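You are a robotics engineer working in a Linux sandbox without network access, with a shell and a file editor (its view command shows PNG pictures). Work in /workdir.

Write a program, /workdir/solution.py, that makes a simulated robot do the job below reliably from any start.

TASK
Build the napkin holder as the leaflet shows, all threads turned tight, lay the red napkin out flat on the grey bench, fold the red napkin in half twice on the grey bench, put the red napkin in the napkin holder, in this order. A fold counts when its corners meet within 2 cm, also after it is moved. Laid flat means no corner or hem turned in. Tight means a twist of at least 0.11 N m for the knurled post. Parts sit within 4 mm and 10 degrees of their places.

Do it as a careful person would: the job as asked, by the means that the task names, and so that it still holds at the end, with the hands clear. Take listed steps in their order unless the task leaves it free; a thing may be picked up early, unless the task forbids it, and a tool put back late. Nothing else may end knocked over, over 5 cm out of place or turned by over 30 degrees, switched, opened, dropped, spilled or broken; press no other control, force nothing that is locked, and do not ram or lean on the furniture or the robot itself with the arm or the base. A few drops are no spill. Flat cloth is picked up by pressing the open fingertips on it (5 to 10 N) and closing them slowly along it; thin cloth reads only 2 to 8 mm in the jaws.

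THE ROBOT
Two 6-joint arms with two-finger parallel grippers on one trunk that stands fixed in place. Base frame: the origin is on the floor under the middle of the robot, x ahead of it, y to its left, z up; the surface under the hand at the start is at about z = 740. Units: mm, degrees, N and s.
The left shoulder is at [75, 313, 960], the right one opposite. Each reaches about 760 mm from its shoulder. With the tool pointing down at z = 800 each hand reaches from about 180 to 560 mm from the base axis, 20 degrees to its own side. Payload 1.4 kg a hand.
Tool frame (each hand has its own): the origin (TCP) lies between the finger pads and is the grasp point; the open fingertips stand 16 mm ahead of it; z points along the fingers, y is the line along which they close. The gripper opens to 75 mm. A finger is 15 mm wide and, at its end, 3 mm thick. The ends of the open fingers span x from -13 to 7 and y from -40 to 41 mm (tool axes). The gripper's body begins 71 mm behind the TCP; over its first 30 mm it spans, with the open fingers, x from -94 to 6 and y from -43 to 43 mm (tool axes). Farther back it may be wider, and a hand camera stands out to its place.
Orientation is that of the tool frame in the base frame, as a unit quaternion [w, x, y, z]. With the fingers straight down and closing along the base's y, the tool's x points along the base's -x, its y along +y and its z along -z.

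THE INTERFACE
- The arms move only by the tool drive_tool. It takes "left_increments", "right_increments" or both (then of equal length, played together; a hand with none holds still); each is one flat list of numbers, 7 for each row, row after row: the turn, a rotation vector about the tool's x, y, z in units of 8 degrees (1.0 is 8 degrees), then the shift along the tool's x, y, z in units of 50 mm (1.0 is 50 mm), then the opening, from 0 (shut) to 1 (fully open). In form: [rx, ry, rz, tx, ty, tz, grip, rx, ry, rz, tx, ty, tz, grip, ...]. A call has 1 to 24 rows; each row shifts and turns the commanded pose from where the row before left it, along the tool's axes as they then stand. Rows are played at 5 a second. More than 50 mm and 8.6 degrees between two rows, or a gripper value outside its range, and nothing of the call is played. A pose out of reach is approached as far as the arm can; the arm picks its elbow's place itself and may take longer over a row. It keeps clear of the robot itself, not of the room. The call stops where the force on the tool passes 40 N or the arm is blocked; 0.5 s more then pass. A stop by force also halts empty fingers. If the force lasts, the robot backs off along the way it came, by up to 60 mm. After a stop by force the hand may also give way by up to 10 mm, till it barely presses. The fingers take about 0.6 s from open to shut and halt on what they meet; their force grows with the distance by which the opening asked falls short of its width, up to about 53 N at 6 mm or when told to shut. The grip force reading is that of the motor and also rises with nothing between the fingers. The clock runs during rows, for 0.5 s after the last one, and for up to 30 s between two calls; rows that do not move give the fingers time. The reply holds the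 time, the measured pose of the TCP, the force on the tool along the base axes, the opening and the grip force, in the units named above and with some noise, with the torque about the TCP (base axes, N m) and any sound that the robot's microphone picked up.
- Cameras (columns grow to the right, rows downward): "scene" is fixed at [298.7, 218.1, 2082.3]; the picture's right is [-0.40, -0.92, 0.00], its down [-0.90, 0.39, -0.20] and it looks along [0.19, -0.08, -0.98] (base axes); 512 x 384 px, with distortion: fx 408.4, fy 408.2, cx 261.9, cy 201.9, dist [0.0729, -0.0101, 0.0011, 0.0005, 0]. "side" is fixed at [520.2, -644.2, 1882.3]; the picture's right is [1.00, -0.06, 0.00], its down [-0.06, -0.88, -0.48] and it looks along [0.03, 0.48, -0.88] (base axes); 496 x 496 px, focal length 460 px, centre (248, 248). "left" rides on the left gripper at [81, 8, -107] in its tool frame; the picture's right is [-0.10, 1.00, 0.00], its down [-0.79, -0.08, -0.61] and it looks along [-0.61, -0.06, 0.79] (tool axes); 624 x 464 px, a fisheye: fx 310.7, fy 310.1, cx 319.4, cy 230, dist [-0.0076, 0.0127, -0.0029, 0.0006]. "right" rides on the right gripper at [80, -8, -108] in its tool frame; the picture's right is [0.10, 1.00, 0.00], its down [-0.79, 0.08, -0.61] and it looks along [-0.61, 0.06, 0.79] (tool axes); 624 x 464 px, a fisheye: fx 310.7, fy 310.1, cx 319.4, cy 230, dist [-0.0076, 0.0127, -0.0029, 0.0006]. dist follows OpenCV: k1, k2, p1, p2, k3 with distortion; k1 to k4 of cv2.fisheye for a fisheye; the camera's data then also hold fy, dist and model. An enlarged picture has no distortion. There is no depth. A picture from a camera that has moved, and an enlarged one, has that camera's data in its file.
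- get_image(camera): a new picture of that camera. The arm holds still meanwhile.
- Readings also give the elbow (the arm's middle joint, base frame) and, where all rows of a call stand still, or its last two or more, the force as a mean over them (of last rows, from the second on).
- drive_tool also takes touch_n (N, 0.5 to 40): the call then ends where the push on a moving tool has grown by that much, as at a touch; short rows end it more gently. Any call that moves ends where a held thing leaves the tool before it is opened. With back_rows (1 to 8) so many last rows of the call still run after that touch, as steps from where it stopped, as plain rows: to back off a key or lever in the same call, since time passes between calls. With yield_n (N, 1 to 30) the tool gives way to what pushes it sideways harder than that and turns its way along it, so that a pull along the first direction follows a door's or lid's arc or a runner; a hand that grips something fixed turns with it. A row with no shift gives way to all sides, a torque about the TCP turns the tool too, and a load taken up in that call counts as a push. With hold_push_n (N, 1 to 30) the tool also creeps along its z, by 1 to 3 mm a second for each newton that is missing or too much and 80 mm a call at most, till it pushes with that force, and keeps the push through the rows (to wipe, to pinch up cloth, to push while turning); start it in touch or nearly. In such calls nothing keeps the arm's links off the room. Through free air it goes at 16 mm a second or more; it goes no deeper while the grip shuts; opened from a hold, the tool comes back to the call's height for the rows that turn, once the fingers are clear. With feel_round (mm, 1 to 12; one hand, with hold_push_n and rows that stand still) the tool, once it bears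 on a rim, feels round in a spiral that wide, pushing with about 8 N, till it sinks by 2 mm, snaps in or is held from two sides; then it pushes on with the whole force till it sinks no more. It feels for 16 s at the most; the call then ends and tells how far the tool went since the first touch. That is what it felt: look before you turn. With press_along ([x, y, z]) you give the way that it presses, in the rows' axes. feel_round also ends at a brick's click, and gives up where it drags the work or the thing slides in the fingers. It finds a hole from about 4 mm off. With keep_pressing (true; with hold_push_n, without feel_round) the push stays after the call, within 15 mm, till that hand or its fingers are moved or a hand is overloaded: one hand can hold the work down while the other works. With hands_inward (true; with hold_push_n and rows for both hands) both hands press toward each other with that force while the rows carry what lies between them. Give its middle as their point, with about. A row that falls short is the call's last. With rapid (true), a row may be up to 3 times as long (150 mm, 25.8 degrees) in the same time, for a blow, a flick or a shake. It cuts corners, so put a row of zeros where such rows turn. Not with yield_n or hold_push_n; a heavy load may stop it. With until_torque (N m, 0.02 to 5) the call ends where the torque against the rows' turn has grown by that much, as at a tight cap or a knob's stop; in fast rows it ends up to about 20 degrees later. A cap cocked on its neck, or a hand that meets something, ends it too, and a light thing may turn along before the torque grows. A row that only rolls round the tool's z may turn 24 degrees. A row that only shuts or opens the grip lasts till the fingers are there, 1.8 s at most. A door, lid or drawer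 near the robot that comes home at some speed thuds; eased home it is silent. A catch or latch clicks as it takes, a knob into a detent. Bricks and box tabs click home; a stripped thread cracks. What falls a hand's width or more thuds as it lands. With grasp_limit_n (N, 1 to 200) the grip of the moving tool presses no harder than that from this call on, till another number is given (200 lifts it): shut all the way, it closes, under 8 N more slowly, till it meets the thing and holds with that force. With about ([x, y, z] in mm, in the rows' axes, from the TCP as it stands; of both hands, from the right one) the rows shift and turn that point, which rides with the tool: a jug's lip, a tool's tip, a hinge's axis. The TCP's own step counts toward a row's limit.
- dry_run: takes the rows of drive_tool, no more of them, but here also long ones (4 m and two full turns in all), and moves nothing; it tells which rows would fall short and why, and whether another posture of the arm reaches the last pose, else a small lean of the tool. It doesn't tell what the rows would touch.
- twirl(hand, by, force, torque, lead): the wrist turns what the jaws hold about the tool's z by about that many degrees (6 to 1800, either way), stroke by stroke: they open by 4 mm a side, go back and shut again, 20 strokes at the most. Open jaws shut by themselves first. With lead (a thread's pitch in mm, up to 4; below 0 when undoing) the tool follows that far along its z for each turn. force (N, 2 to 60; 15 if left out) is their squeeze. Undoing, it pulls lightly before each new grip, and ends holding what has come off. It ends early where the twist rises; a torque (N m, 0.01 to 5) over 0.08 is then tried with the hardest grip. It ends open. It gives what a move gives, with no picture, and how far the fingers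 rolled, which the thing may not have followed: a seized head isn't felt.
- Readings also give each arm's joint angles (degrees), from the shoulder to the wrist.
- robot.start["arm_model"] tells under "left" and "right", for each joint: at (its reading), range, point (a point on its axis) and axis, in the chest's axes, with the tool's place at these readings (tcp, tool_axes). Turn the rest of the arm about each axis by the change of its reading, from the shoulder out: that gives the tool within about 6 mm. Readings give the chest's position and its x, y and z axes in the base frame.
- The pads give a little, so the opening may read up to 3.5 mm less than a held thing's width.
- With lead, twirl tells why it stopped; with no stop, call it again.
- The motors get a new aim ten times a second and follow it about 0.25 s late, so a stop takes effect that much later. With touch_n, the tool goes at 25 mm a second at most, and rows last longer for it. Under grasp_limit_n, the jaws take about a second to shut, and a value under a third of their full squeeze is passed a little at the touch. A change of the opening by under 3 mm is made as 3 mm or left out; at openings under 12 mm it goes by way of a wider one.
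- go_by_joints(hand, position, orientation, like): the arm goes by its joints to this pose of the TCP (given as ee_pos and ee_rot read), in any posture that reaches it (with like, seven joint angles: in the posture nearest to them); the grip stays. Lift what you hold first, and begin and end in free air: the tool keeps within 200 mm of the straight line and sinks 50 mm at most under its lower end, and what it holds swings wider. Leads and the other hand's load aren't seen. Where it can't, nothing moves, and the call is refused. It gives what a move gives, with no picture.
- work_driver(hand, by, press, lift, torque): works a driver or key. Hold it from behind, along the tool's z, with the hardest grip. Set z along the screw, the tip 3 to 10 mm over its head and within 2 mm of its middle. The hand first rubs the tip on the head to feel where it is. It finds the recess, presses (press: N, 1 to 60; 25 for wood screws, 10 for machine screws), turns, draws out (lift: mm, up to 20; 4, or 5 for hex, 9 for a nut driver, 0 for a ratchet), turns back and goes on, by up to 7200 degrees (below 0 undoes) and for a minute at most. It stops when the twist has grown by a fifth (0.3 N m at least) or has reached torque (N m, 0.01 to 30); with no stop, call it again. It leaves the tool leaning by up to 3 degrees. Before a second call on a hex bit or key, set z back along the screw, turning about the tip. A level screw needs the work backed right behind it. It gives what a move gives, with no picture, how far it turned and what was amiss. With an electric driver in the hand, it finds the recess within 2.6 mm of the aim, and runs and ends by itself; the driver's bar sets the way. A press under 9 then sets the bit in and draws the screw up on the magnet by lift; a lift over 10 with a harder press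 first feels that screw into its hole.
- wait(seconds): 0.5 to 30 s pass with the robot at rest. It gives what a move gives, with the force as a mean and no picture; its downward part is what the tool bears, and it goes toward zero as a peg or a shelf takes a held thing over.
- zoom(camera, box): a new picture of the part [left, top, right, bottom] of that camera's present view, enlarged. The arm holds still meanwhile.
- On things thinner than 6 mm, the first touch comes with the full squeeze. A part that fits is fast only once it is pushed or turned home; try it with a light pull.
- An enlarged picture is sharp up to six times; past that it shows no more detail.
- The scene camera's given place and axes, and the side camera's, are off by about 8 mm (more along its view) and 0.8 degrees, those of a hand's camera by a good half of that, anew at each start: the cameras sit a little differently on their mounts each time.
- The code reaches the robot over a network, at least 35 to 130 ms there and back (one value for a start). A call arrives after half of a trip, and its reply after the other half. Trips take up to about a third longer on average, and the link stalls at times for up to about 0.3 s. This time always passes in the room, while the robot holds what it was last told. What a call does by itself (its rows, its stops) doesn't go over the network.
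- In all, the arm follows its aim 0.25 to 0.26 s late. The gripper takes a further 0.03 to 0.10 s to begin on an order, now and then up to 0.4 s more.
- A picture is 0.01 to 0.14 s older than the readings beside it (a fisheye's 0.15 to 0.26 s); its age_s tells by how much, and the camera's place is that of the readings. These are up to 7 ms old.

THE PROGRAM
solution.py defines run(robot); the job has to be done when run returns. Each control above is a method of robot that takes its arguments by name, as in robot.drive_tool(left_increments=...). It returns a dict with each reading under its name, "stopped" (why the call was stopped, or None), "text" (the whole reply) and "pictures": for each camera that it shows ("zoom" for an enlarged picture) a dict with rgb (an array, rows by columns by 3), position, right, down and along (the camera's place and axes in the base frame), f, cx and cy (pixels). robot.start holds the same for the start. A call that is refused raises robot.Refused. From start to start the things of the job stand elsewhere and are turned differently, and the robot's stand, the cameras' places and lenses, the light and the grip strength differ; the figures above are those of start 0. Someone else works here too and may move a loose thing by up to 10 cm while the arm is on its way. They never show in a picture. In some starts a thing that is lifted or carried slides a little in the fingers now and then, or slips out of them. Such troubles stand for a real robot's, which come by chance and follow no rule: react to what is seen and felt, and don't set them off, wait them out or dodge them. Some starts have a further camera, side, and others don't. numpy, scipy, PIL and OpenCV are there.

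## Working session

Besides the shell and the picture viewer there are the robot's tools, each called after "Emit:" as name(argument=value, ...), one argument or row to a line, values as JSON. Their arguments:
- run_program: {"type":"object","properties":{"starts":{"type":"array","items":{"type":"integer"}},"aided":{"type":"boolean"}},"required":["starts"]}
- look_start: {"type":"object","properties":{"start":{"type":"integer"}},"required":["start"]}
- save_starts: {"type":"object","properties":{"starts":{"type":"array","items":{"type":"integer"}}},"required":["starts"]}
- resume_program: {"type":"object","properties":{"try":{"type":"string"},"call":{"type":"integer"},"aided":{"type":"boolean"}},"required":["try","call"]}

Start 0 reads:
time: 0.0
left_ee_pos: [238.6, 491.2, 958.8]
left_ee_rot: [-0.004, -0.002, 1.0, 0.004]
left_wrist_force: [-0.3, 0.2, 0.2]
left_moment: [0.01, 0.01, -0.03]
left_grip_width: 75.0
left_grasp_force: 0.1
left_joint angles: [-40.3, 5.0, 0.0, 104.4, 70.7, 90.7, -40.1]
left_elbow: [92.8, 327.8, 1222.7]
right_ee_pos: [267.8, -57.9, 986.5]
right_ee_rot: [0.003, 0.0, 1.0, 0.0]
right_wrist_force: [-0.7, -0.1, 0.9]
right_moment: [0.0, -0.03, 0.01]
right_grip_width: 75.0
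right_grasp_force: 0.0
right_joint angles: [44.0, 16.9, 0.0, 83.6, 79.3, 90.2, 44.0]
right_elbow: [130.0, -233.0, 1213.1]
chest position: [0.0, -0.1, 959.9]
chest axes: [[1.0, 0.0, 0.0], [0.0, 1.0, 0.0], [0.0, 0.0, 1.0]]
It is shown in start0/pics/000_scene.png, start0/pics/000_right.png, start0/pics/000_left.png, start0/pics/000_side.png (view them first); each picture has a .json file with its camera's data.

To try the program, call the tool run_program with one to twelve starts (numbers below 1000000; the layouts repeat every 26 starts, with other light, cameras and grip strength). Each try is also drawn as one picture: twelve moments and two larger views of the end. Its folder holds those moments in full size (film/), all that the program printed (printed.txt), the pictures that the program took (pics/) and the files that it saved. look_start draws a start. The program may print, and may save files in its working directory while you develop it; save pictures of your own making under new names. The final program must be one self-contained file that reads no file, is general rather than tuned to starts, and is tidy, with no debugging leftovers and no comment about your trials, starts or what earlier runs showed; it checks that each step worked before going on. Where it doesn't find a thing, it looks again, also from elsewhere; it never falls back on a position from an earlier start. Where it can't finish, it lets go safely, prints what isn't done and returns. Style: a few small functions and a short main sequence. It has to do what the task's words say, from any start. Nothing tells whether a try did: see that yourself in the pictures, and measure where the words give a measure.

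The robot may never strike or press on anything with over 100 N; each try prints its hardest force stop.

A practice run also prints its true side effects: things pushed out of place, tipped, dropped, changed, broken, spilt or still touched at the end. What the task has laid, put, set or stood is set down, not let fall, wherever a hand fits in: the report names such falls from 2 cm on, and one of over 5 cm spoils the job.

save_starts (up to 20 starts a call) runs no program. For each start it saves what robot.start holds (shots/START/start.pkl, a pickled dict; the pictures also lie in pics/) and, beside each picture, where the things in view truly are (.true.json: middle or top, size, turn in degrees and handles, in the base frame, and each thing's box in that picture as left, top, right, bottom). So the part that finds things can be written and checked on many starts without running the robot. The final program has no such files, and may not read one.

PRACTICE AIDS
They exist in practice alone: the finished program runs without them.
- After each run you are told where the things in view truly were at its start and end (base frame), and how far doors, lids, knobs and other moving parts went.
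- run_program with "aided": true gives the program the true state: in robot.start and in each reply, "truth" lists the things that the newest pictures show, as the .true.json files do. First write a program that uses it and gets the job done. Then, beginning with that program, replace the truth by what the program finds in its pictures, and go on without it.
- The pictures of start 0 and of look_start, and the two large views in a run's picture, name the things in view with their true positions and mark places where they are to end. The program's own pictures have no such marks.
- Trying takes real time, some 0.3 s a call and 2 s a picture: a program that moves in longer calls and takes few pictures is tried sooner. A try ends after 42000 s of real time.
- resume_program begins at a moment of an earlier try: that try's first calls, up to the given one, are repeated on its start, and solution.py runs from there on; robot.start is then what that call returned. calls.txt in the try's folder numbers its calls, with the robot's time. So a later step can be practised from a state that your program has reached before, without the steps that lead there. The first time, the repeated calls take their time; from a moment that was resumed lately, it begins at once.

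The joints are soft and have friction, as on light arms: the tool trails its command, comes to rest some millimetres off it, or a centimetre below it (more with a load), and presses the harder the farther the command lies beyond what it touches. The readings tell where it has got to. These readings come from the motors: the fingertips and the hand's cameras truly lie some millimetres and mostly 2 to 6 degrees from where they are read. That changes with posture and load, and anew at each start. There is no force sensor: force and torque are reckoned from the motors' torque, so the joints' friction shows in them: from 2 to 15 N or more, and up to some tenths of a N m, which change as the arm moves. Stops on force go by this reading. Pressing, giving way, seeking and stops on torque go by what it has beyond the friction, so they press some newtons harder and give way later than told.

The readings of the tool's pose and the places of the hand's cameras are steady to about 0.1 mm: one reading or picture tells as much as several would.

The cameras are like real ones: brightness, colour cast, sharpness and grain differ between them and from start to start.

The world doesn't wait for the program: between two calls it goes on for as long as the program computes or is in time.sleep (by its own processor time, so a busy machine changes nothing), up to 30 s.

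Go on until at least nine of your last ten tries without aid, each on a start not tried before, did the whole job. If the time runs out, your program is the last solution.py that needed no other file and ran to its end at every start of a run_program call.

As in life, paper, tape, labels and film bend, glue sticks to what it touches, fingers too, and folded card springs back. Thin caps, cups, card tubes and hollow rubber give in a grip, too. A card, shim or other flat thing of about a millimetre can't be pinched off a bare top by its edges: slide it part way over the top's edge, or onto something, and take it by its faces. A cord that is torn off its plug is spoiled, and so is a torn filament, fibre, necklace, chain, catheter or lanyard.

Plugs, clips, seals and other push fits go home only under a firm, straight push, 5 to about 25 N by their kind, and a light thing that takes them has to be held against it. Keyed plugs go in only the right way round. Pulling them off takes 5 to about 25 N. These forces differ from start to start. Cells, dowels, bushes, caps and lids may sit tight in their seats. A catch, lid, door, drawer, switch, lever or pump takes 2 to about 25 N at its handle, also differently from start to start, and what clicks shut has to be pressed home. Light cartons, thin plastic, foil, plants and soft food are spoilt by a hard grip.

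```bash
cd /workdir && ls -laR . | head -50 && cat start0/pics/*.json | head -100; nproc; free -g; python3 -V
```

```text
.:
total 16
drwxr-xr-x  4 agent agent 4096 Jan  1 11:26 .
drwxr-xr-x 22 root  root  4096 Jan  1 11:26 ..
drwxr-xr-x  2 agent agent 4096 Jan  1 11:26 pics
drwxr-xr-x  3 agent agent 4096 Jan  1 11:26 start0

./pics:
total 8
drwxr-xr-x 2 agent agent 4096 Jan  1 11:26 .
drwxr-xr-x 4 agent agent 4096 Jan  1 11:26 ..

./start0:
total 12
drwxr-xr-x 3 agent agent 4096 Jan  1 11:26 .
drwxr-xr-x 4 agent agent 4096 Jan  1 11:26 ..
drwxr-xr-x 2 agent agent 4096 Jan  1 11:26 pics

./start0/pics:
total 1404
drwxr-xr-x 2 agent agent   4096 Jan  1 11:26 .
drwxr-xr-x 3 agent agent   4096 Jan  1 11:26 ..
-rw-r--r-- 1 agent agent    270 Jan  1  1970 000_left.json
-rw-r--r-- 1 agent agent 366244 Jan  1  1970 000_left.png
-rw-r--r-- 1 agent agent    273 Jan  1  1970 000_right.json
-rw-r--r-- 1 agent agent 333557 Jan  1  1970 000_right.png
-rw-r--r-- 1 agent agent    273 Jan  1  1970 000_scene.json
-rw-r--r-- 1 agent agent 316916 Jan  1  1970 000_scene.png
-rw-r--r-- 1 agent agent    196 Jan  1  1970 000_side.json
-rw-r--r-- 1 agent agent 387957 Jan  1  1970 000_side.png
{"position": [159.6, 497.2, 1066.0], "right": [0.093, 0.9957, 0.0078], "down": [0.7931, -0.0788, 0.6039], "along": [0.6019, -0.05, -0.797], "f": 310.7, "cx": 319.4, "cy": 230.0, "fy": 310.1, "dist": [-0.0076, 0.0127, -0.0029, 0.0006], "model": "fisheye", "age_s": 0.232}{"position": [187.6, -66.2, 1093.6], "right": [-0.0995, 0.995, -0.0015], "down": [0.7844, 0.0794, 0.6152], "along": [0.6123, 0.0601, -0.7884], "f": 310.7, "cx": 319.4, "cy": 230.0, "fy": 310.1, "dist": [-0.0076, 0.0127, -0.0029, 0.0006], "model": "fisheye", "age_s": 0.224}{"position": [298.7, 218.1, 2082.3], "right": [-0.3965, -0.918, 0.0],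 "down": [-0.8987, 0.3882, -0.2039], "along": [0.1872, -0.0808, -0.979], "f": 408.4, "cx": 261.9, "cy": 201.9, "fy": 408.2, "dist": [0.0729, -0.0101, 0.0011, 0.0005, 0], "model": "radial", "age_s": 0.036}{"position": [520.2, -644.2, 1882.3], "right": [0.998, -0.0633, 0.0], "down": [-0.0555, -0.8754, -0.4803], "along": [0.0304, 0.4793, -0.8771], "f": 460.3, "cx": 248.0, "cy": 248.0, "age_s": 0.019}2
               total        used        free      shared  buff/cache   available
Mem:               3           0           3           0           0           3
Swap:              0           0           0
Python 3.13.15
```

View /workdir/start0/pics/000_scene.png

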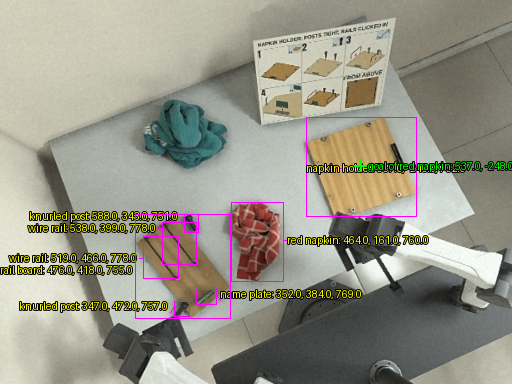

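View /workdir/start0/pics/000_right.png

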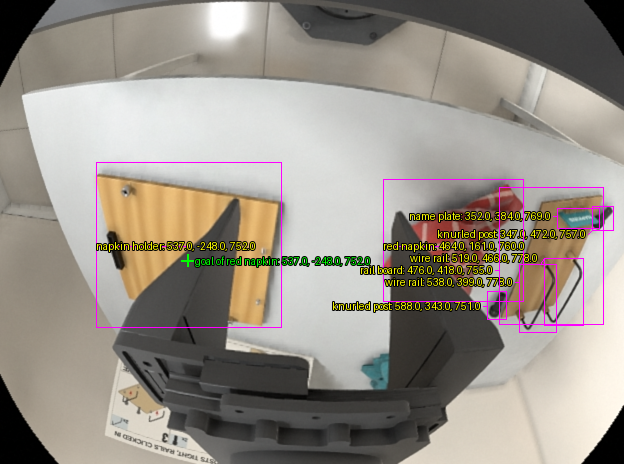

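View /workdir/start0/pics/000_left.png

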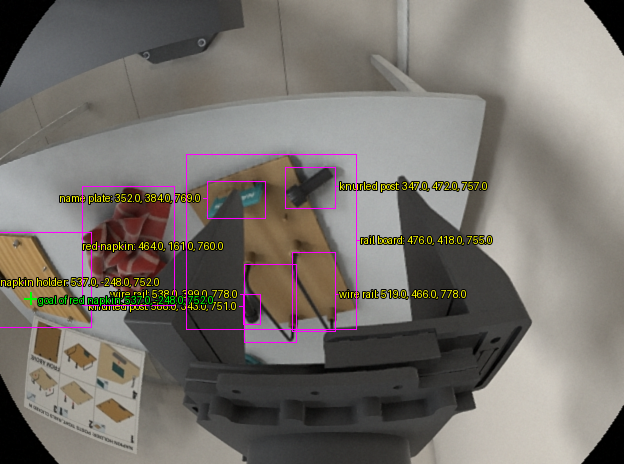

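View /workdir/start0/pics/000_side.png

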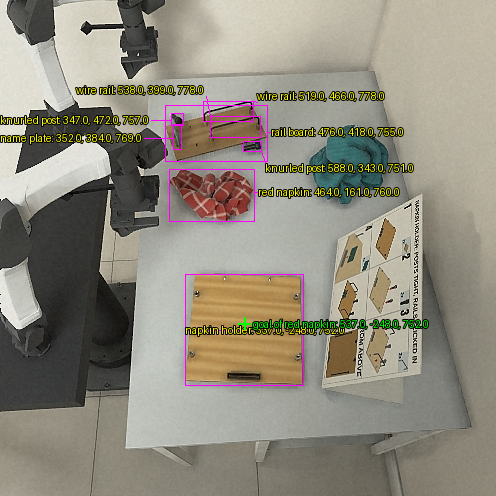

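Emit:
save_starts(
  starts=[0,1,2,3,4,5,6,7,8,9,10,11,12],
)

```text
shots/0: start.pkl, pics/000_scene.true.json, pics/000_right.true.json, pics/000_left.true.json, pics/000_side.true.json
shots/1: start.pkl, pics/000_scene.true.json, pics/000_right.true.json, pics/000_left.true.json, pics/000_side.true.json
shots/2: start.pkl, pics/000_scene.true.json, pics/000_right.true.json, pics/000_left.true.json, pics/000_side.true.json
shots/3: start.pkl, pics/000_scene.true.json, pics/000_right.true.json, pics/000_left.true.json, pics/000_side.true.json
shots/4: start.pkl, pics/000_scene.true.json, pics/000_right.true.json, pics/000_left.true.json, pics/000_side.true.json
shots/5: start.pkl, pics/000_scene.true.json, pics/000_right.true.json, pics/000_left.true.json, pics/000_side.true.json
shots/6: start.pkl, pics/000_scene.true.json, pics/000_right.true.json, pics/000_left.true.json, pics/000_side.true.json
shots/7: start.pkl, pics/000_scene.true.json, pics/000_right.true.json, pics/000_left.true.json, pics/000_side.true.json
shots/8: start.pkl, pics/000_scene.true.json, pics/000_right.true.json, pics/000_left.true.json, pics/000_side.true.json
shots/9: start.pkl, pics/000_scene.true.json, pics/000_right.true.json, pics/000_left.true.json, pics/000_side.true.json
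shots/10: start.pkl, pics/000_scene.true.json, pics/000_right.true.json, pics/000_left.true.json, pics/000_side.true.json
shots/11: start.pkl, pics/000_scene.true.json, pics/000_right.true.json, pics/000_left.true.json, pics/000_side.true.json
shots/12: start.pkl, pics/000_scene.true.json, pics/000_right.true.json, pics/000_left.true.json, pics/000_side.true.json
```

Emit:
save_starts(
  starts=[13,14,15,16,17,18,19,20,21,22,23,24,25],
)

```text
shots/13: start.pkl, pics/000_scene.true.json, pics/000_right.true.json, pics/000_left.true.json, pics/000_side.true.json
shots/14: start.pkl, pics/000_scene.true.json, pics/000_right.true.json, pics/000_left.true.json, pics/000_side.true.json
shots/15: start.pkl, pics/000_scene.true.json, pics/000_right.true.json, pics/000_left.true.json, pics/000_side.true.json
shots/16: start.pkl, pics/000_scene.true.json, pics/000_right.true.json, pics/000_left.true.json, pics/000_side.true.json
shots/17: start.pkl, pics/000_scene.true.json, pics/000_right.true.json, pics/000_left.true.json, pics/000_side.true.json
shots/18: start.pkl, pics/000_scene.true.json, pics/000_right.true.json, pics/000_left.true.json, pics/000_side.true.json
shots/19: start.pkl, pics/000_scene.true.json, pics/000_right.true.json, pics/000_left.true.json, pics/000_side.true.json
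shots/20: start.pkl, pics/000_scene.true.json, pics/000_right.true.json, pics/000_left.true.json, pics/000_side.true.json
shots/21: start.pkl, pics/000_scene.true.json, pics/000_right.true.json, pics/000_left.true.json, pics/000_side.true.json
shots/22: start.pkl, pics/000_scene.true.json, pics/000_right.true.json, pics/000_left.true.json, pics/000_side.true.json
shots/23: start.pkl, pics/000_scene.true.json, pics/000_right.true.json, pics/000_left.true.json, pics/000_side.true.json
shots/24: start.pkl, pics/000_scene.true.json, pics/000_right.true.json, pics/000_left.true.json, pics/000_side.true.json
shots/25: start.pkl, pics/000_scene.true.json, pics/000_right.true.json, pics/000_left.true.json, pics/000_side.true.json
```

```bash
cd /workdir && ls shots/0 shots/0/pics; cat shots/0/pics/000_scene.true.json; echo; python3 -c "
import pickle
s=pickle.load(open('shots/0/start.pkl','rb'))
for k,v in s.items():
    if k=='pictures':
        for c,p in v.items(): print(c,{a:(b if a!='rgb' else b.shape) for a,b in p.items()})
    else: print(k,v)
"; pip list 2>/dev/null
```

```text
shots/0:
pics
start.pkl

shots/0/pics:
000_left.json
000_left.png
000_left.true.json
000_right.json
000_right.png
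000_right.true.json
000_scene.json
000_scene.png
000_scene.true.json
000_side.json
000_side.png
000_side.true.json
{"time_s": 0.0, "things": [{"name": "napkin holder", "centre": [537.0, -248.0, 752.0], "size": [284.0, 284.0, 25.0], "yaw": -5.0, "tilt": 0, "foot_top_z": [740.0, 765.0], "box": [306, 117, 416, 216]}, {"name": "name plate", "centre": [352.0, 384.0, 769.0], "size": [70.0, 4.0, 40.0], "yaw": -74.0, "tilt": 0, "foot_top_z": [749.0, 789.0], "box": [196, 289, 216, 304]}, {"name": "wire rail", "centre": [519.0, 466.0, 778.0], "size": [6.0, 168.0, 59.0], "yaw": -74.0, "tilt": 0, "foot_top_z": [749.0, 808.0], "box": [143, 236, 178, 278]}, {"name": "knurled post", "centre": [588.0, 343.0, 751.0], "size": [25.0, 25.0, 56.0], "yaw": -77.0, "tilt": 84, "foot_top_z": [731.0, 771.0], "box": [184, 214, 198, 232]}, {"name": "wire rail", "centre": [538.0, 399.0, 778.0], "size": [6.0, 168.0, 59.0], "yaw": -74.0, "tilt": 0, "foot_top_z": [749.0, 808.0], "box": [162, 222, 196, 264]}, {"name": "knurled post", "centre": [347.0, 472.0, 757.0], "size": [25.0, 25.0, 56.0], "yaw": 119.0, "tilt": 71, "foot_top_z": [736.0, 778.0], "box": [174, 301, 189, 316]}, {"name": "red napkin", "centre": [464.0, 161.0, 760.0], "corners": [[367.0, 278.0, 741.0], [331.0, 215.0, 753.0], [498.0, 66.0, 756.0], [585.0, 175.0, 751.0]], "top_z": 808.0, "own_corners": [[499.0, 186.0, 740.0], [564.0, 106.0, 744.0], [428.0, 88.0, 741.0], [367.0, 278.0, 741.0]], "lies_open": 0.23, "box": [231, 202, 283, 281]}, {"name": "grey bench", "top": [648.0, 80.0, 740.0], "size": [1190.0, 790.0], "yaw": -90.0}, {"name": "napkin holder", "top": [537.0, -248.0, 752.0], "size": [244.0, 244.0], "yaw": -5.0}, {"name": "rail board", "centre": [476.0, 418.0, 755.0], "size": [150.0, 300.0, 31.0], "yaw": -74.0, "tilt": 0, "foot_top_z":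 [740.0, 771.0], "box": [135, 214, 230, 318]}]}
stopped None
text time: 0.0
left_ee_pos: [238.6, 491.2, 958.8]
left_ee_rot: [-0.004, -0.002, 1.0, 0.004]
left_wrist_force: [-0.3, 0.2, 0.2]
left_moment: [0.01, 0.01, -0.03]
left_grip_width: 75.0
left_grasp_force: 0.1
left_joint angles: [-40.3, 5.0, 0.0, 104.4, 70.7, 90.7, -40.1]
left_elbow: [92.8, 327.8, 1222.7]
right_ee_pos: [267.8, -57.9, 986.5]
right_ee_rot: [0.003, 0.0, 1.0, 0.0]
right_wrist_force: [-0.7, -0.1, 0.9]
right_moment: [0.0, -0.03, 0.01]
right_grip_width: 75.0
right_grasp_force: 0.0
right_joint angles: [44.0, 16.9, 0.0, 83.6, 79.3, 90.2, 44.0]
right_elbow: [130.0, -233.0, 1213.1]
chest position: [0.0, -0.1, 959.9]
chest axes: [[1.0, 0.0, 0.0], [0.0, 1.0, 0.0], [0.0, 0.0, 1.0]]
time 0.0
left_ee_pos [238.6, 491.2, 958.8]
left_ee_rot [-0.004, -0.002, 1.0, 0.004]
left_wrist_force [-0.3, 0.2, 0.2]
left_moment [0.01, 0.01, -0.03]
left_grip_width 75.0
left_grasp_force 0.1
left_joint angles [-40.3, 5.0, 0.0, 104.4, 70.7, 90.7, -40.1]
left_elbow [92.8, 327.8, 1222.7]
right_ee_pos [267.8, -57.9, 986.5]
right_ee_rot [0.003, 0.0, 1.0, 0.0]
right_wrist_force [-0.7, -0.1, 0.9]
right_moment [0.0, -0.03, 0.01]
right_grip_width 75.0
right_grasp_force 0.0
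right_joint angles [44.0, 16.9, 0.0, 83.6, 79.3, 90.2, 44.0]
right_elbow [130.0, -233.0, 1213.1]
chest position [0.0, -0.1, 959.9]
chest axes [[1.0, 0.0, 0.0], [0.0, 1.0, 0.0], [0.0, 0.0, 1.0]]
scene {'position': array([ 298.7,  218.1, 2082.3]), 'right': array([-0.3965, -0.918 ,  0.    ]), 'down': array([-0.8987,  0.3882, -0.2039]), 'along': array([ 0.1872, -0.0808, -0.979 ]), 'f': 408.4, 'cx': 261.9, 'cy': 201.9, 'fy': 408.2, 'dist': array([ 0.0729, -0.0101,  0.0011,  0.0005,  0.    ]), 'model': 'radial', 'age_s': 0.036, 'rgb': (384, 512, 3)}
right {'position': array([ 187.6,  -66.2, 1093.6]), 'right': array([-0.0995,  0.995 , -0.0015]), 'down': array([0.7844, 0.0794, 0.6152]), 'along': array([ 0.6123,  0.0601, -0.7884]), 'f': 310.7, 'cx': 319.4, 'cy': 230.0, 'fy': 310.1, 'dist': array([-0.0076,  0.0127, -0.0029,  0.0006]), 'model': 'fisheye', 'age_s': 0.224, 'rgb': (464, 624, 3)}
left {'position': array([ 159.6,  497.2, 1066. ]), 'right': array([0.093 , 0.9957, 0.0078]), 'down': array([ 0.7931, -0.0788,  0.6039]), 'along': array([ 0.6019, -0.05  , -0.797 ]), 'f': 310.7, 'cx': 319.4, 'cy': 230.0, 'fy': 310.1, 'dist': array([-0.0076,  0.0127, -0.0029,  0.0006]), 'model': 'fisheye', 'age_s': 0.232, 'rgb': (464, 624, 3)}
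side {'position': array([ 520.2, -644.2, 1882.3]), 'right': array([ 0.998 , -0.0633,  0.    ]), 'down': array([-0.0555, -0.8754, -0.4803]), 'along': array([ 0.0304,  0.4793, -0.8771]), 'f': 460.3, 'cx': 248.0, 'cy': 248.0, 'age_s': 0.019, 'rgb': (496, 496, 3)}
arm_model {'left': {'at': [-40.26, 4.97, 0.0, 104.35, 70.74, 90.71, -40.1], 'range': [[-148.0, 173.0], [-88.0, 118.0], [0.0, 0.0], [2.0, 175.0], [-88.0, 88.0], [2.0, 178.0], [-118.0, 118.0]], 'point': [[60.0, 300.0, -40.9], [75.3, 312.9, 0.0], [75.3, 312.9, 0.0], [92.7, 327.7, 263.0], [284.3, 489.9, 238.6], [314.4, 515.4, 164.6], [283.9, 490.2, 129.3]], 'axis': [[0.0, 0.0, -1.0], [-0.6463, 0.7631, 0.0], [0.0, 0.0, 0.0], [-0.6463, 0.7631, 0.0], [-0.6463, 0.7631, 0.0], [0.7631, 0.6463, -0.001], [0.0087, -0.0088, 0.9999]], 'slides': [False, False, False, False, False, False, False], 'tcp': [238.8, 491.2, -1.3], 'tool_axes': [[-1.0, -0.0028, 0.0087], [-0.0027, 1.0, 0.0089], [-0.0087, 0.0088, -0.9999]]}, 'right': {'at': [44.0, 16.91, 0.0, 83.6, 79.32, 90.23, 43.99], 'range': [[-148.0, 173.0], [-88.0, 118.0], [0.0, 0.0], [2.0, 175.0], [-88.0, 88.0], [2.0, 178.0], [-118.0, 118.0]], 'point': [[60.0, -300.0, -40.9], [74.4, -286.1, 0.0], [74.4, -286.1, 0.0], [129.6, -232.8, 252.6], [310.8, -57.8, 266.9], [339.4, -30.3, 193.0], [311.1, -57.7, 157.6]], 'axis': [[0.0, 0.0, 1.0], [-0.6946, 0.7194, 0.0], [0.0, 0.0, 0.0], [-0.6946, 0.7194, 0.0], [-0.6946, 0.7194, 0.0], [-0.7194, -0.6946, -0.0029], [0.0048, -0.0008, -1.0]], 'slides': [False, False, False, False, False, False, False], 'tcp': [267.7, -57.8, 26.4], 'tool_axes': [[-1.0, -0.0001, -0.0048], [-0.0001, 1.0, -0.0008], [0.0048, -0.0008, -1.0]]}}
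```

```bash
cd /workdir && mkdir -p dev && cat > dev/mont.py <<'E'
import sys
from PIL import Image, ImageDraw
def mont(paths,out,cols=3,scale=1.0,labels=None):
    ims=[Image.open(p).convert('RGB') if isinstance(p,str) else Image.fromarray(p) for p in paths]
    ims=[i.resize((int(i.width*scale),int(i.height*scale)),Image.LANCZOS) for i in ims]
    w=max(i.width for i in ims);h=max(i.height for i in ims)
    rows=(len(ims)+cols-1)//cols
    M=Image.new('RGB',(w*cols,h*rows))
    d=ImageDraw.Draw(M)
    for k,i in enumerate(ims):
        M.paste(i,((k%cols)*w,(k//cols)*h))
        l=labels[k] if labels else (paths[k][-28:] if isinstance(paths[k],str) else str(k))
        d.text(((k%cols)*w+3,(k//cols)*h+3),l,fill=(255,255,0),stroke_width=1,stroke_fill=(0,0,0))
    M.save(out)
if __name__=='__main__':
    mont(sys.argv[4:],sys.argv[1],int(sys.argv[2]),float(sys.argv[3]))
E
python3 dev/mont.py dev/a.png 4 1 $(for i in $(seq 0 11); do echo shots/$i/pics/000_scene.png; done); python3 dev/mont.py dev/b.png 4 1 $(for i in $(seq 12 25); do echo shots/$i/pics/000_scene.png; done)
python3 - <<'E'
import json,pickle
for i in range(26):
    t=json.load(open(f'shots/{i}/pics/000_scene.true.json'))['things']
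    s=pickle.load(open(f'shots/{i}/start.pkl','rb'))
    print(i, s['left_ee_pos'], s['right_ee_pos'], s['chest position'], list(s['pictures']))
    for x in t:
        if x['name']=='red napkin': print('   nap',x['centre'],x['top_z'],x['lies_open'])
        else: print('  ',x['name'],x.get('centre',x.get('top')),x['size'],x['yaw'],x.get('tilt'))
E
```

```text
0 [238.6, 491.2, 958.8] [267.8, -57.9, 986.5] [0.0, -0.1, 959.9] ['scene', 'right', 'left', 'side']
   napkin holder [537.0, -248.0, 752.0] [284.0, 284.0, 25.0] -5.0 0
   name plate [352.0, 384.0, 769.0] [70.0, 4.0, 40.0] -74.0 0
   wire rail [519.0, 466.0, 778.0] [6.0, 168.0, 59.0] -74.0 0
   knurled post [588.0, 343.0, 751.0] [25.0, 25.0, 56.0] -77.0 84
   wire rail [538.0, 399.0, 778.0] [6.0, 168.0, 59.0] -74.0 0
   knurled post [347.0, 472.0, 757.0] [25.0, 25.0, 56.0] 119.0 71
   nap [464.0, 161.0, 760.0] 808.0 0.23
   grey bench [648.0, 80.0, 740.0] [1190.0, 790.0] -90.0 None
   napkin holder [537.0, -248.0, 752.0] [244.0, 244.0] -5.0 None
   rail board [476.0, 418.0, 755.0] [150.0, 300.0, 31.0] -74.0 0
1 [250.9, 478.2, 959.0] [300.8, -136.7, 991.7] [-0.1, 0.1, 959.9] ['scene', 'right', 'left', 'side']
   napkin holder [490.0, -264.0, 752.0] [284.0, 284.0, 25.0] 151.0 0
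   name plate [290.0, 413.0, 769.0] [70.0, 4.0, 40.0] -98.0 0
   wire rail [476.0, 424.0, 778.0] [6.0, 168.0, 59.0] -98.0 0
   knurled post [364.0, 348.0, 760.0] [25.0, 25.0, 56.0] -4.0 84
   wire rail [467.0, 354.0, 778.0] [6.0, 168.0, 59.0] -98.0 0
   knurled post [311.0, 574.0, 751.0] [25.0, 25.0, 56.0] -22.0 84
   nap [478.0, 102.0, 761.0] 806.0 0.28
   grey bench [598.0, 30.0, 740.0] [1190.0, 790.0] -90.0 None
   napkin holder [490.0, -264.0, 752.0] [244.0, 244.0] 151.0 None
   rail board [417.0, 396.0, 755.0] [150.0, 300.0, 31.0] -98.0 0
2 [300.5, 555.0, 959.9] [264.9, -67.7, 995.2] [0.1, -0.1, 959.9] ['scene', 'right', 'left', 'side']
   napkin holder [501.0, -301.0, 752.0] [284.0, 284.0, 25.0] -152.0 0
   name plate [334.0, 392.0, 769.0] [70.0, 4.0, 40.0] -69.0 0
   wire rail [491.0, 491.0, 778.0] [6.0, 168.0, 59.0] -69.0 0
   knurled post [388.0, 492.0, 757.0] [25.0, 25.0, 56.0] -115.0 101
   wire rail [517.0, 426.0, 778.0] [6.0, 168.0, 59.0] -69.0 0
   knurled post [673.0, 387.0, 751.0] [25.0, 25.0, 56.0] 4.0 83
   nap [492.0, 147.0, 760.0] 800.0 0.24
   grey bench [648.0, 80.0, 740.0] [1190.0, 790.0] -90.0 None
   napkin holder [501.0, -301.0, 752.0] [244.0, 244.0] -152.0 None
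   rail board [453.0, 439.0, 755.0] [150.0, 300.0, 31.0] -69.0 0
3 [271.5, 448.5, 958.7] [305.4, -134.4, 959.3] [0.1, -0.1, 959.8] ['scene', 'right', 'left', 'side']
   napkin holder [508.0, -368.0, 752.0] [284.0, 284.0, 25.0] 42.0 0
   name plate [340.0, 391.0, 769.0] [70.0, 4.0, 40.0] -103.0 0
   wire rail [527.0, 383.0, 778.0] [6.0, 168.0, 59.0] -103.0 0
   knurled post [647.0, 407.0, 751.0] [25.0, 25.0, 56.0] 43.0 83
   wire rail [510.0, 315.0, 778.0] [6.0, 168.0, 59.0] -103.0 0
   knurled post [386.0, 378.0, 760.0] [25.0, 25.0, 56.0] -58.0 83
   nap [506.0, -6.0, 759.0] 812.0 0.24
   grey bench [648.0, -20.0, 740.0] [1190.0, 790.0] -90.0 None
   napkin holder [508.0, -368.0, 752.0] [244.0, 244.0] 42.0 None
   rail board [465.0, 361.0, 755.0] [150.0, 300.0, 31.0] -103.0 0
4 [283.2, 426.6, 957.1] [332.8, -212.2, 959.0] [0.0, -0.1, 960.0] ['scene', 'right', 'left', 'side']
   napkin holder [493.0, -431.0, 752.0] [284.0, 284.0, 25.0] -65.0 0
   name plate [315.0, 323.0, 769.0] [70.0, 4.0, 40.0] -82.0 0
   wire rail [492.0, 382.0, 778.0] [6.0, 168.0, 59.0] -82.0 0
   knurled post [305.0, 249.0, 757.0] [25.0, 25.0, 56.0] -168.0 101
   wire rail [501.0, 313.0, 778.0] [6.0, 168.0, 59.0] -82.0 0
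   knurled post [445.0, 208.0, 751.0] [25.0, 25.0, 56.0] -136.0 83
   nap [421.0, -10.0, 756.0] 794.0 0.27
   grey bench [598.0, -70.0, 740.0] [1190.0, 790.0] -90.0 None
   napkin holder [493.0, -431.0, 752.0] [244.0, 244.0] -65.0 None
   rail board [442.0, 340.0, 755.0] [150.0, 300.0, 31.0] -82.0 0
5 [257.5, 467.6, 1011.6] [308.3, -127.1, 980.6] [0.1, 0.0, 959.9] ['scene', 'right', 'left', 'side']
   napkin holder [574.0, -336.0, 752.0] [284.0, 284.0, 25.0] 9.0 0
   name plate [350.0, 416.0, 769.0] [70.0, 4.0, 40.0] -91.0 0
   wire rail [534.0, 447.0, 778.0] [6.0, 168.0, 59.0] -91.0 0
   knurled post [640.0, 336.0, 757.0] [25.0, 25.0, 56.0] -41.0 71
   wire rail [533.0, 377.0, 778.0] [6.0, 168.0, 59.0] -91.0 0
   knurled post [488.0, 532.0, 751.0] [25.0, 25.0, 56.0] -94.0 83
   nap [533.0, 66.0, 758.0] 799.0 0.26
   grey bench [698.0, 30.0, 740.0] [1190.0, 790.0] -90.0 None
   napkin holder [574.0, -336.0, 752.0] [244.0, 244.0] 9.0 None
   rail board [478.0, 413.0, 755.0] [150.0, 300.0, 31.0] -91.0 0
6 [284.2, 426.4, 958.5] [292.2, -161.6, 994.6] [0.0, -0.1, 960.0] ['scene', 'right', 'left', 'side']
   napkin holder [403.0, -390.0, 752.0] [284.0, 284.0, 25.0] -173.0 0
   name plate [292.0, 275.0, 769.0] [70.0, 4.0, 40.0] -68.0 0
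   wire rail [449.0, 375.0, 778.0] [6.0, 168.0, 59.0] -68.0 0
   knurled post [372.0, 245.0, 760.0] [25.0, 25.0, 56.0] -41.0 83
   wire rail [475.0, 310.0, 778.0] [6.0, 168.0, 59.0] -68.0 0
   knurled post [231.0, 359.0, 751.0] [25.0, 25.0, 56.0] 111.0 84
   nap [383.0, 43.0, 759.0] 797.0 0.24
   grey bench [548.0, -70.0, 740.0] [1190.0, 790.0] -90.0 None
   napkin holder [403.0, -390.0, 752.0] [244.0, 244.0] -173.0 None
   rail board [411.0, 322.0, 755.0] [150.0, 300.0, 31.0] -68.0 0
7 [250.4, 477.6, 991.7] [310.5, -120.9, 959.3] [-0.2, -0.1, 960.0] ['scene', 'right', 'left', 'side']
   napkin holder [378.0, -262.0, 752.0] [284.0, 284.0, 25.0] -8.0 0
   name plate [306.0, 424.0, 769.0] [70.0, 4.0, 40.0] -99.0 0
   wire rail [492.0, 428.0, 778.0] [6.0, 168.0, 59.0] -99.0 0
   knurled post [431.0, 280.0, 751.0] [25.0, 25.0, 56.0] 63.0 83
   wire rail [480.0, 359.0, 778.0] [6.0, 168.0, 59.0] -99.0 0
   knurled post [402.0, 241.0, 751.0] [25.0, 25.0, 56.0] -81.0 83
   nap [360.0, 31.0, 759.0] 799.0 0.26
   grey bench [548.0, 30.0, 740.0] [1190.0, 790.0] -90.0 None
   napkin holder [378.0, -262.0, 752.0] [244.0, 244.0] -8.0 None
   rail board [432.0, 402.0, 755.0] [150.0, 300.0, 31.0] -99.0 0
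8 [256.4, 468.9, 999.0] [309.9, -123.3, 959.1] [-0.2, -0.0, 960.1] ['scene', 'right', 'left', 'side']
   napkin holder [523.0, -342.0, 752.0] [284.0, 284.0, 25.0] 75.0 0
   name plate [291.0, 477.0, 769.0] [70.0, 4.0, 40.0] -104.0 0
   wire rail [477.0, 466.0, 778.0] [6.0, 168.0, 59.0] -104.0 0
   knurled post [356.0, 544.0, 756.0] [25.0, 25.0, 56.0] 10.0 98
   wire rail [460.0, 398.0, 778.0] [6.0, 168.0, 59.0] -104.0 0
   knurled post [406.0, 316.0, 751.0] [25.0, 25.0, 56.0] 87.0 83
   nap [411.0, 100.0, 759.0] 801.0 0.23
   grey bench [598.0, 30.0, 740.0] [1190.0, 790.0] -90.0 None
   napkin holder [523.0, -342.0, 752.0] [244.0, 244.0] 75.0 None
   rail board [415.0, 446.0, 755.0] [150.0, 300.0, 31.0] -104.0 0
9 [278.0, 440.5, 957.6] [305.2, -136.9, 959.4] [-0.0, -0.1, 959.9] ['scene', 'right', 'left', 'side']
   napkin holder [418.0, -387.0, 752.0] [284.0, 284.0, 25.0] 17.0 0
   name plate [310.0, 366.0, 769.0] [70.0, 4.0, 40.0] -106.0 0
   wire rail [496.0, 350.0, 778.0] [6.0, 168.0, 59.0] -106.0 0
   knurled post [395.0, 349.0, 760.0] [25.0, 25.0, 56.0] 24.0 83
   wire rail [477.0, 283.0, 778.0] [6.0, 168.0, 59.0] -106.0 0
   knurled post [515.0, 385.0, 758.0] [25.0, 25.0, 56.0] 97.0 101
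   nap [368.0, 50.0, 757.0] 804.0 0.3
   grey bench [548.0, -20.0, 740.0] [1190.0, 790.0] -90.0 None
   napkin holder [418.0, -387.0, 752.0] [244.0, 244.0] 17.0 None
   rail board [433.0, 331.0, 755.0] [150.0, 300.0, 31.0] -106.0 0
10 [283.3, 435.6, 983.5] [302.3, -142.1, 983.6] [0.2, 0.2, 960.2] ['scene', 'right', 'left', 'side']
   napkin holder [385.0, -357.0, 752.0] [284.0, 284.0, 25.0] -92.0 0
   name plate [312.0, 307.0, 769.0] [70.0, 4.0, 40.0] -79.0 0
   wire rail [485.0, 377.0, 778.0] [6.0, 168.0, 59.0] -79.0 0
   knurled post [399.0, 236.0, 757.0] [25.0, 25.0, 56.0] -136.0 71
   wire rail [499.0, 308.0, 778.0] [6.0, 168.0, 59.0] -79.0 0
   knurled post [513.0, 241.0, 751.0] [25.0, 25.0, 56.0] -82.0 84
   nap [450.0, -8.0, 758.0] 796.0 0.28
   grey bench [598.0, -70.0, 740.0] [1190.0, 790.0] -90.0 None
   napkin holder [385.0, -357.0, 752.0] [244.0, 244.0] -92.0 None
   rail board [438.0, 332.0, 755.0] [150.0, 300.0, 31.0] -79.0 0
11 [290.3, 416.2, 957.7] [310.1, -245.3, 959.1] [0.0, -0.2, 960.0] ['scene', 'right', 'left', 'side']
   napkin holder [503.0, -443.0, 752.0] [284.0, 284.0, 25.0] 88.0 0
   name plate [421.0, 345.0, 769.0] [70.0, 4.0, 40.0] -110.0 0
   wire rail [605.0, 315.0, 778.0] [6.0, 168.0, 59.0] -110.0 0
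   knurled post [527.0, 320.0, 760.0] [25.0, 25.0, 56.0] 72.0 83
   wire rail [581.0, 249.0, 778.0] [6.0, 168.0, 59.0] -110.0 0
   knurled post [341.0, 263.0, 751.0] [25.0, 25.0, 56.0] 38.0 83
   nap [532.0, -27.0, 758.0] 801.0 0.27
   grey bench [698.0, -120.0, 740.0] [1190.0, 790.0] -90.0 None
   napkin holder [503.0, -443.0, 752.0] [244.0, 244.0] 88.0 None
   rail board [542.0, 301.0, 755.0] [150.0, 300.0, 31.0] -110.0 0
12 [356.4, 171.4, 959.1] [308.0, -120.1, 962.5] [0.1, -0.0, 959.9] ['scene', 'right', 'left', 'side']
   napkin holder [445.0, -282.0, 752.0] [284.0, 284.0, 25.0] 172.0 0
   name plate [314.0, 375.0, 769.0] [70.0, 4.0, 40.0] -80.0 0
   wire rail [488.0, 443.0, 778.0] [6.0, 168.0, 59.0] -80.0 0
   knurled post [474.0, 325.0, 757.0] [25.0, 25.0, 56.0] -40.0 99
   wire rail [501.0, 374.0, 778.0] [6.0, 168.0, 59.0] -80.0 0
   knurled post [360.0, 364.0, 760.0] [25.0, 25.0, 56.0] -10.0 83
   nap [422.0, 35.0, 756.0] 798.0 0.34
   grey bench [598.0, -20.0, 740.0] [1190.0, 790.0] -90.0 None
   napkin holder [445.0, -282.0, 752.0] [244.0, 244.0] 172.0 None
   rail board [440.0, 399.0, 755.0] [150.0, 300.0, 31.0] -80.0 0
13 [295.5, 154.8, 1019.4] [317.4, -106.6, 983.6] [-0.0, 0.1, 959.9] ['scene', 'right', 'left', 'side']
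   napkin holder [520.0, -267.0, 752.0] [284.0, 284.0, 25.0] 100.0 0
   name plate [360.0, 339.0, 769.0] [70.0, 4.0, 40.0] -75.0 0
   wire rail [527.0, 421.0, 778.0] [6.0, 168.0, 59.0] -75.0 0
   knurled post [559.0, 469.0, 758.0] [25.0, 25.0, 56.0] 120.0 101
   wire rail [545.0, 354.0, 778.0] [6.0, 168.0, 59.0] -75.0 0
   knurled post [415.0, 379.0, 760.0] [25.0, 25.0, 56.0] 112.0 84
   nap [511.0, 86.0, 758.0] 800.0 0.28
   grey bench [648.0, 30.0, 740.0] [1190.0, 790.0] -90.0 None
   napkin holder [520.0, -267.0, 752.0] [244.0, 244.0] 100.0 None
   rail board [483.0, 373.0, 755.0] [150.0, 300.0, 31.0] -75.0 0
14 [253.7, 475.1, 985.8] [307.3, -126.6, 988.2] [-0.1, -0.0, 960.1] ['scene', 'right', 'left', 'side']
   napkin holder [437.0, -298.0, 752.0] [284.0, 284.0, 25.0] -122.0 0
   name plate [284.0, 411.0, 769.0] [70.0, 4.0, 40.0] -92.0 0
   wire rail [468.0, 439.0, 778.0] [6.0, 168.0, 59.0] -92.0 0
   knurled post [289.0, 495.0, 757.0] [25.0, 25.0, 56.0] 114.0 71
   wire rail [466.0, 369.0, 778.0] [6.0, 168.0, 59.0] -92.0 0
   knurled post [457.0, 323.0, 757.0] [25.0, 25.0, 56.0] -28.0 71
   nap [434.0, 101.0, 759.0] 799.0 0.3
   grey bench [598.0, 30.0, 740.0] [1190.0, 790.0] -90.0 None
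   napkin holder [437.0, -298.0, 752.0] [244.0, 244.0] -122.0 None
   rail board [412.0, 406.0, 755.0] [150.0, 300.0, 31.0] -92.0 0
15 [284.0, 435.3, 996.5] [301.7, -145.1, 1021.5] [-0.1, -0.1, 960.0] ['scene', 'right', 'left', 'side']
   napkin holder [527.0, -359.0, 752.0] [284.0, 284.0, 25.0] 10.0 0
   name plate [333.0, 286.0, 769.0] [70.0, 4.0, 40.0] -87.0 0
   wire rail [514.0, 330.0, 778.0] [6.0, 168.0, 59.0] -87.0 0
   knurled post [370.0, 302.0, 760.0] [25.0, 25.0, 56.0] -138.0 83
   wire rail [517.0, 260.0, 778.0] [6.0, 168.0, 59.0] -87.0 0
   knurled post [531.0, 365.0, 760.0] [25.0, 25.0, 56.0] 108.0 83
   nap [469.0, 54.0, 759.0] 798.0 0.27
   grey bench [648.0, -70.0, 740.0] [1190.0, 790.0] -90.0 None
   napkin holder [527.0, -359.0, 752.0] [244.0, 244.0] 10.0 None
   rail board [461.0, 292.0, 755.0] [150.0, 300.0, 31.0] -87.0 0
16 [290.2, 415.7, 955.8] [294.9, -260.7, 959.1] [-0.1, 0.1, 959.9] ['scene', 'right', 'left', 'side']
   napkin holder [538.0, -457.0, 752.0] [284.0, 284.0, 25.0] 99.0 0
   name plate [363.0, 298.0, 769.0] [70.0, 4.0, 40.0] -88.0 0
   wire rail [544.0, 339.0, 778.0] [6.0, 168.0, 59.0] -88.0 0
   knurled post [608.0, 300.0, 760.0] [25.0, 25.0, 56.0] -59.0 83
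   wire rail [546.0, 269.0, 778.0] [6.0, 168.0, 59.0] -88.0 0
   knurled post [441.0, 125.0, 751.0] [25.0, 25.0, 56.0] -63.0 84
   nap [543.0, -75.0, 758.0] 798.0 0.32
   grey bench [698.0, -120.0, 740.0] [1190.0, 790.0] -90.0 None
   napkin holder [538.0, -457.0, 752.0] [244.0, 244.0] 99.0 None
   rail board [490.0, 302.0, 755.0] [150.0, 300.0, 31.0] -88.0 0
17 [330.5, 216.3, 958.8] [267.5, -39.2, 988.1] [0.1, 0.1, 960.0] ['scene', 'right', 'left', 'side']
   napkin holder [461.0, -195.0, 752.0] [284.0, 284.0, 25.0] 15.0 0
   name plate [250.0, 475.0, 769.0] [70.0, 4.0, 40.0] -92.0 0
   wire rail [434.0, 505.0, 778.0] [6.0, 168.0, 59.0] -92.0 0
   knurled post [270.0, 379.0, 754.0] [25.0, 25.0, 56.0] 39.0 95
   wire rail [432.0, 435.0, 778.0] [6.0, 168.0, 59.0] -92.0 0
   knurled post [377.0, 469.0, 760.0] [25.0, 25.0, 56.0] -175.0 83
   nap [386.0, 178.0, 758.0] 795.0 0.29
   grey bench [598.0, 80.0, 740.0] [1190.0, 790.0] -90.0 None
   napkin holder [461.0, -195.0, 752.0] [244.0, 244.0] 15.0 None
   rail board [378.0, 471.0, 755.0] [150.0, 300.0, 31.0] -92.0 0
18 [314.8, 347.7, 980.1] [251.0, -383.5, 1016.2] [0.1, 0.2, 960.1] ['scene', 'right', 'left', 'side']
   napkin holder [173.0, -632.0, 752.0] [284.0, 284.0, 25.0] -51.0 0
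   name plate [513.0, -8.0, 769.0] [70.0, 4.0, 40.0] -135.0 0
   wire rail [666.0, -113.0, 778.0] [6.0, 168.0, 59.0] -135.0 0
   knurled post [581.0, -189.0, 757.0] [25.0, 25.0, 56.0] -141.0 70
   wire rail [617.0, -162.0, 778.0] [6.0, 168.0, 59.0] -135.0 0
   knurled post [673.0, -49.0, 757.0] [25.0, 25.0, 56.0] 76.0 71
   nap [404.0, -313.0, 759.0] 799.0 0.27
   grey bench [480.0, -508.0, 740.0] [1190.0, 790.0] -135.0 None
   napkin holder [173.0, -632.0, 752.0] [244.0, 244.0] -51.0 None
19 [305.8, 551.0, 959.7] [318.5, -106.2, 959.1] [-0.2, 0.2, 960.2] ['scene', 'right', 'left', 'side']
   napkin holder [399.0, -265.0, 752.0] [284.0, 284.0, 25.0] 2.0 0
   name plate [217.0, 411.0, 769.0] [70.0, 4.0, 40.0] -84.0 0
   wire rail [395.0, 465.0, 778.0] [6.0, 168.0, 59.0] -84.0 0
   knurled post [298.0, 352.0, 760.0] [25.0, 25.0, 56.0] -40.0 84
   wire rail [403.0, 395.0, 778.0] [6.0, 168.0, 59.0] -84.0 0
   knurled post [180.0, 363.0, 751.0] [25.0, 25.0, 56.0] 176.0 84
   nap [383.0, 66.0, 758.0] 799.0 0.26
   grey bench [548.0, 30.0, 740.0] [1190.0, 790.0] -90.0 None
   napkin holder [399.0, -265.0, 752.0] [244.0, 244.0] 2.0 None
   rail board [344.0, 424.0, 755.0] [150.0, 300.0, 31.0] -84.0 0
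20 [290.3, 416.6, 956.7] [313.3, -238.9, 959.1] [-0.3, 0.1, 959.9] ['scene', 'right', 'left', 'side']
   napkin holder [451.0, -466.0, 752.0] [284.0, 284.0, 25.0] -122.0 0
   name plate [275.0, 363.0, 769.0] [70.0, 4.0, 40.0] -108.0 0
   wire rail [460.0, 340.0, 778.0] [6.0, 168.0, 59.0] -108.0 0
   knurled post [276.0, 273.0, 757.0] [25.0, 25.0, 56.0] -168.0 71
   wire rail [438.0, 273.0, 778.0] [6.0, 168.0, 59.0] -108.0 0
   knurled post [346.0, 338.0, 760.0] [25.0, 25.0, 56.0] -74.0 83
   nap [431.0, -68.0, 760.0] 801.0 0.29
   grey bench [598.0, -70.0, 740.0] [1190.0, 790.0] -90.0 None
   napkin holder [451.0, -466.0, 752.0] [244.0, 244.0] -122.0 None
   rail board [397.0, 324.0, 755.0] [150.0, 300.0, 31.0] -108.0 0
21 [324.1, 86.3, 958.9] [330.1, -216.7, 998.3] [-0.1, -0.0, 960.0] ['scene', 'right', 'left', 'side']
   napkin holder [452.0, -365.0, 752.0] [284.0, 284.0, 25.0] -25.0 0
   name plate [220.0, 283.0, 769.0] [70.0, 4.0, 40.0] -82.0 0
   wire rail [396.0, 342.0, 778.0] [6.0, 168.0, 59.0] -82.0 0
   knurled post [342.0, 221.0, 757.0] [25.0, 25.0, 56.0] -28.0 99
   wire rail [406.0, 273.0, 778.0] [6.0, 168.0, 59.0] -82.0 0
   knurled post [401.0, 136.0, 751.0] [25.0, 25.0, 56.0] -104.0 83
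   nap [457.0, -10.0, 757.0] 798.0 0.3
   grey bench [548.0, -70.0, 740.0] [1190.0, 790.0] -90.0 None
   napkin holder [452.0, -365.0, 752.0] [244.0, 244.0] -25.0 None
   rail board [347.0, 300.0, 755.0] [150.0, 300.0, 31.0] -82.0 0
22 [289.7, 166.1, 1010.5] [306.9, -123.6, 959.2] [-0.2, 0.0, 959.8] ['scene', 'right', 'left', 'side']
   napkin holder [478.0, -291.0, 752.0] [284.0, 284.0, 25.0] -147.0 0
   name plate [372.0, 369.0, 769.0] [70.0, 4.0, 40.0] -83.0 0
   wire rail [550.0, 426.0, 778.0] [6.0, 168.0, 59.0] -83.0 0
   knurled post [367.0, 436.0, 760.0] [25.0, 25.0, 56.0] -142.0 84
   wire rail [558.0, 356.0, 778.0] [6.0, 168.0, 59.0] -83.0 0
   knurled post [434.0, 427.0, 760.0] [25.0, 25.0, 56.0] 92.0 83
   nap [513.0, 63.0, 757.0] 799.0 0.3
   grey bench [648.0, 30.0, 740.0] [1190.0, 790.0] -90.0 None
   napkin holder [478.0, -291.0, 752.0] [244.0, 244.0] -147.0 None
   rail board [500.0, 384.0, 755.0] [150.0, 300.0, 31.0] -83.0 0
23 [291.2, 163.7, 980.3] [321.9, -85.3, 958.9] [0.1, 0.2, 959.8] ['scene', 'right', 'left', 'side']
   napkin holder [394.0, -268.0, 752.0] [284.0, 284.0, 25.0] -168.0 0
   name plate [244.0, 373.0, 769.0] [70.0, 4.0, 40.0] -84.0 0
   wire rail [423.0, 426.0, 778.0] [6.0, 168.0, 59.0] -84.0 0
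   knurled post [326.0, 377.0, 760.0] [25.0, 25.0, 56.0] -78.0 83
   wire rail [430.0, 356.0, 778.0] [6.0, 168.0, 59.0] -84.0 0
   knurled post [230.0, 454.0, 757.0] [25.0, 25.0, 56.0] 128.0 71
   nap [323.0, 105.0, 760.0] 797.0 0.26
   grey bench [548.0, 30.0, 740.0] [1190.0, 790.0] -90.0 None
   napkin holder [394.0, -268.0, 752.0] [244.0, 244.0] -168.0 None
   rail board [372.0, 386.0, 755.0] [150.0, 300.0, 31.0] -84.0 0
24 [234.6, 494.0, 958.7] [314.2, -110.4, 989.9] [-0.1, -0.1, 960.1] ['scene', 'right', 'left', 'side']
   napkin holder [486.0, -257.0, 752.0] [284.0, 284.0, 25.0] -97.0 0
   name plate [358.0, 464.0, 769.0] [70.0, 4.0, 40.0] -79.0 0
   wire rail [531.0, 533.0, 778.0] [6.0, 168.0, 59.0] -79.0 0
   knurled post [359.0, 379.0, 757.0] [25.0, 25.0, 56.0] -148.0 71
   wire rail [544.0, 464.0, 778.0] [6.0, 168.0, 59.0] -79.0 0
   knurled post [506.0, 401.0, 755.0] [25.0, 25.0, 56.0] 0.0 96
   nap [453.0, 189.0, 762.0] 831.0 0.22
   grey bench [648.0, 80.0, 740.0] [1190.0, 790.0] -90.0 None
   napkin holder [486.0, -257.0, 752.0] [244.0, 244.0] -97.0 None
   rail board [483.0, 488.0, 755.0] [150.0, 300.0, 31.0] -79.0 0
25 [258.9, 469.9, 958.0] [318.2, -104.6, 958.9] [0.1, 0.1, 960.0] ['scene', 'right', 'left', 'side']
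   napkin holder [522.0, -330.0, 752.0] [284.0, 284.0, 25.0] 104.0 0
   name plate [371.0, 409.0, 769.0] [70.0, 4.0, 40.0] -93.0 0
   wire rail [555.0, 436.0, 778.0] [6.0, 168.0, 59.0] -93.0 0
   knurled post [398.0, 469.0, 760.0] [25.0, 25.0, 56.0] -95.0 83
   wire rail [552.0, 366.0, 778.0] [6.0, 168.0, 59.0] -93.0 0
   knurled post [517.0, 316.0, 757.0] [25.0, 25.0, 56.0] -33.0 71
   nap [513.0, 93.0, 760.0] 815.0 0.25
   grey bench [698.0, 30.0, 740.0] [1190.0, 790.0] -90.0 None
   napkin holder [522.0, -330.0, 752.0] [244.0, 244.0] 104.0 None
   rail board [499.0, 403.0, 755.0] [150.0, 300.0, 31.0] -93.0 0
```

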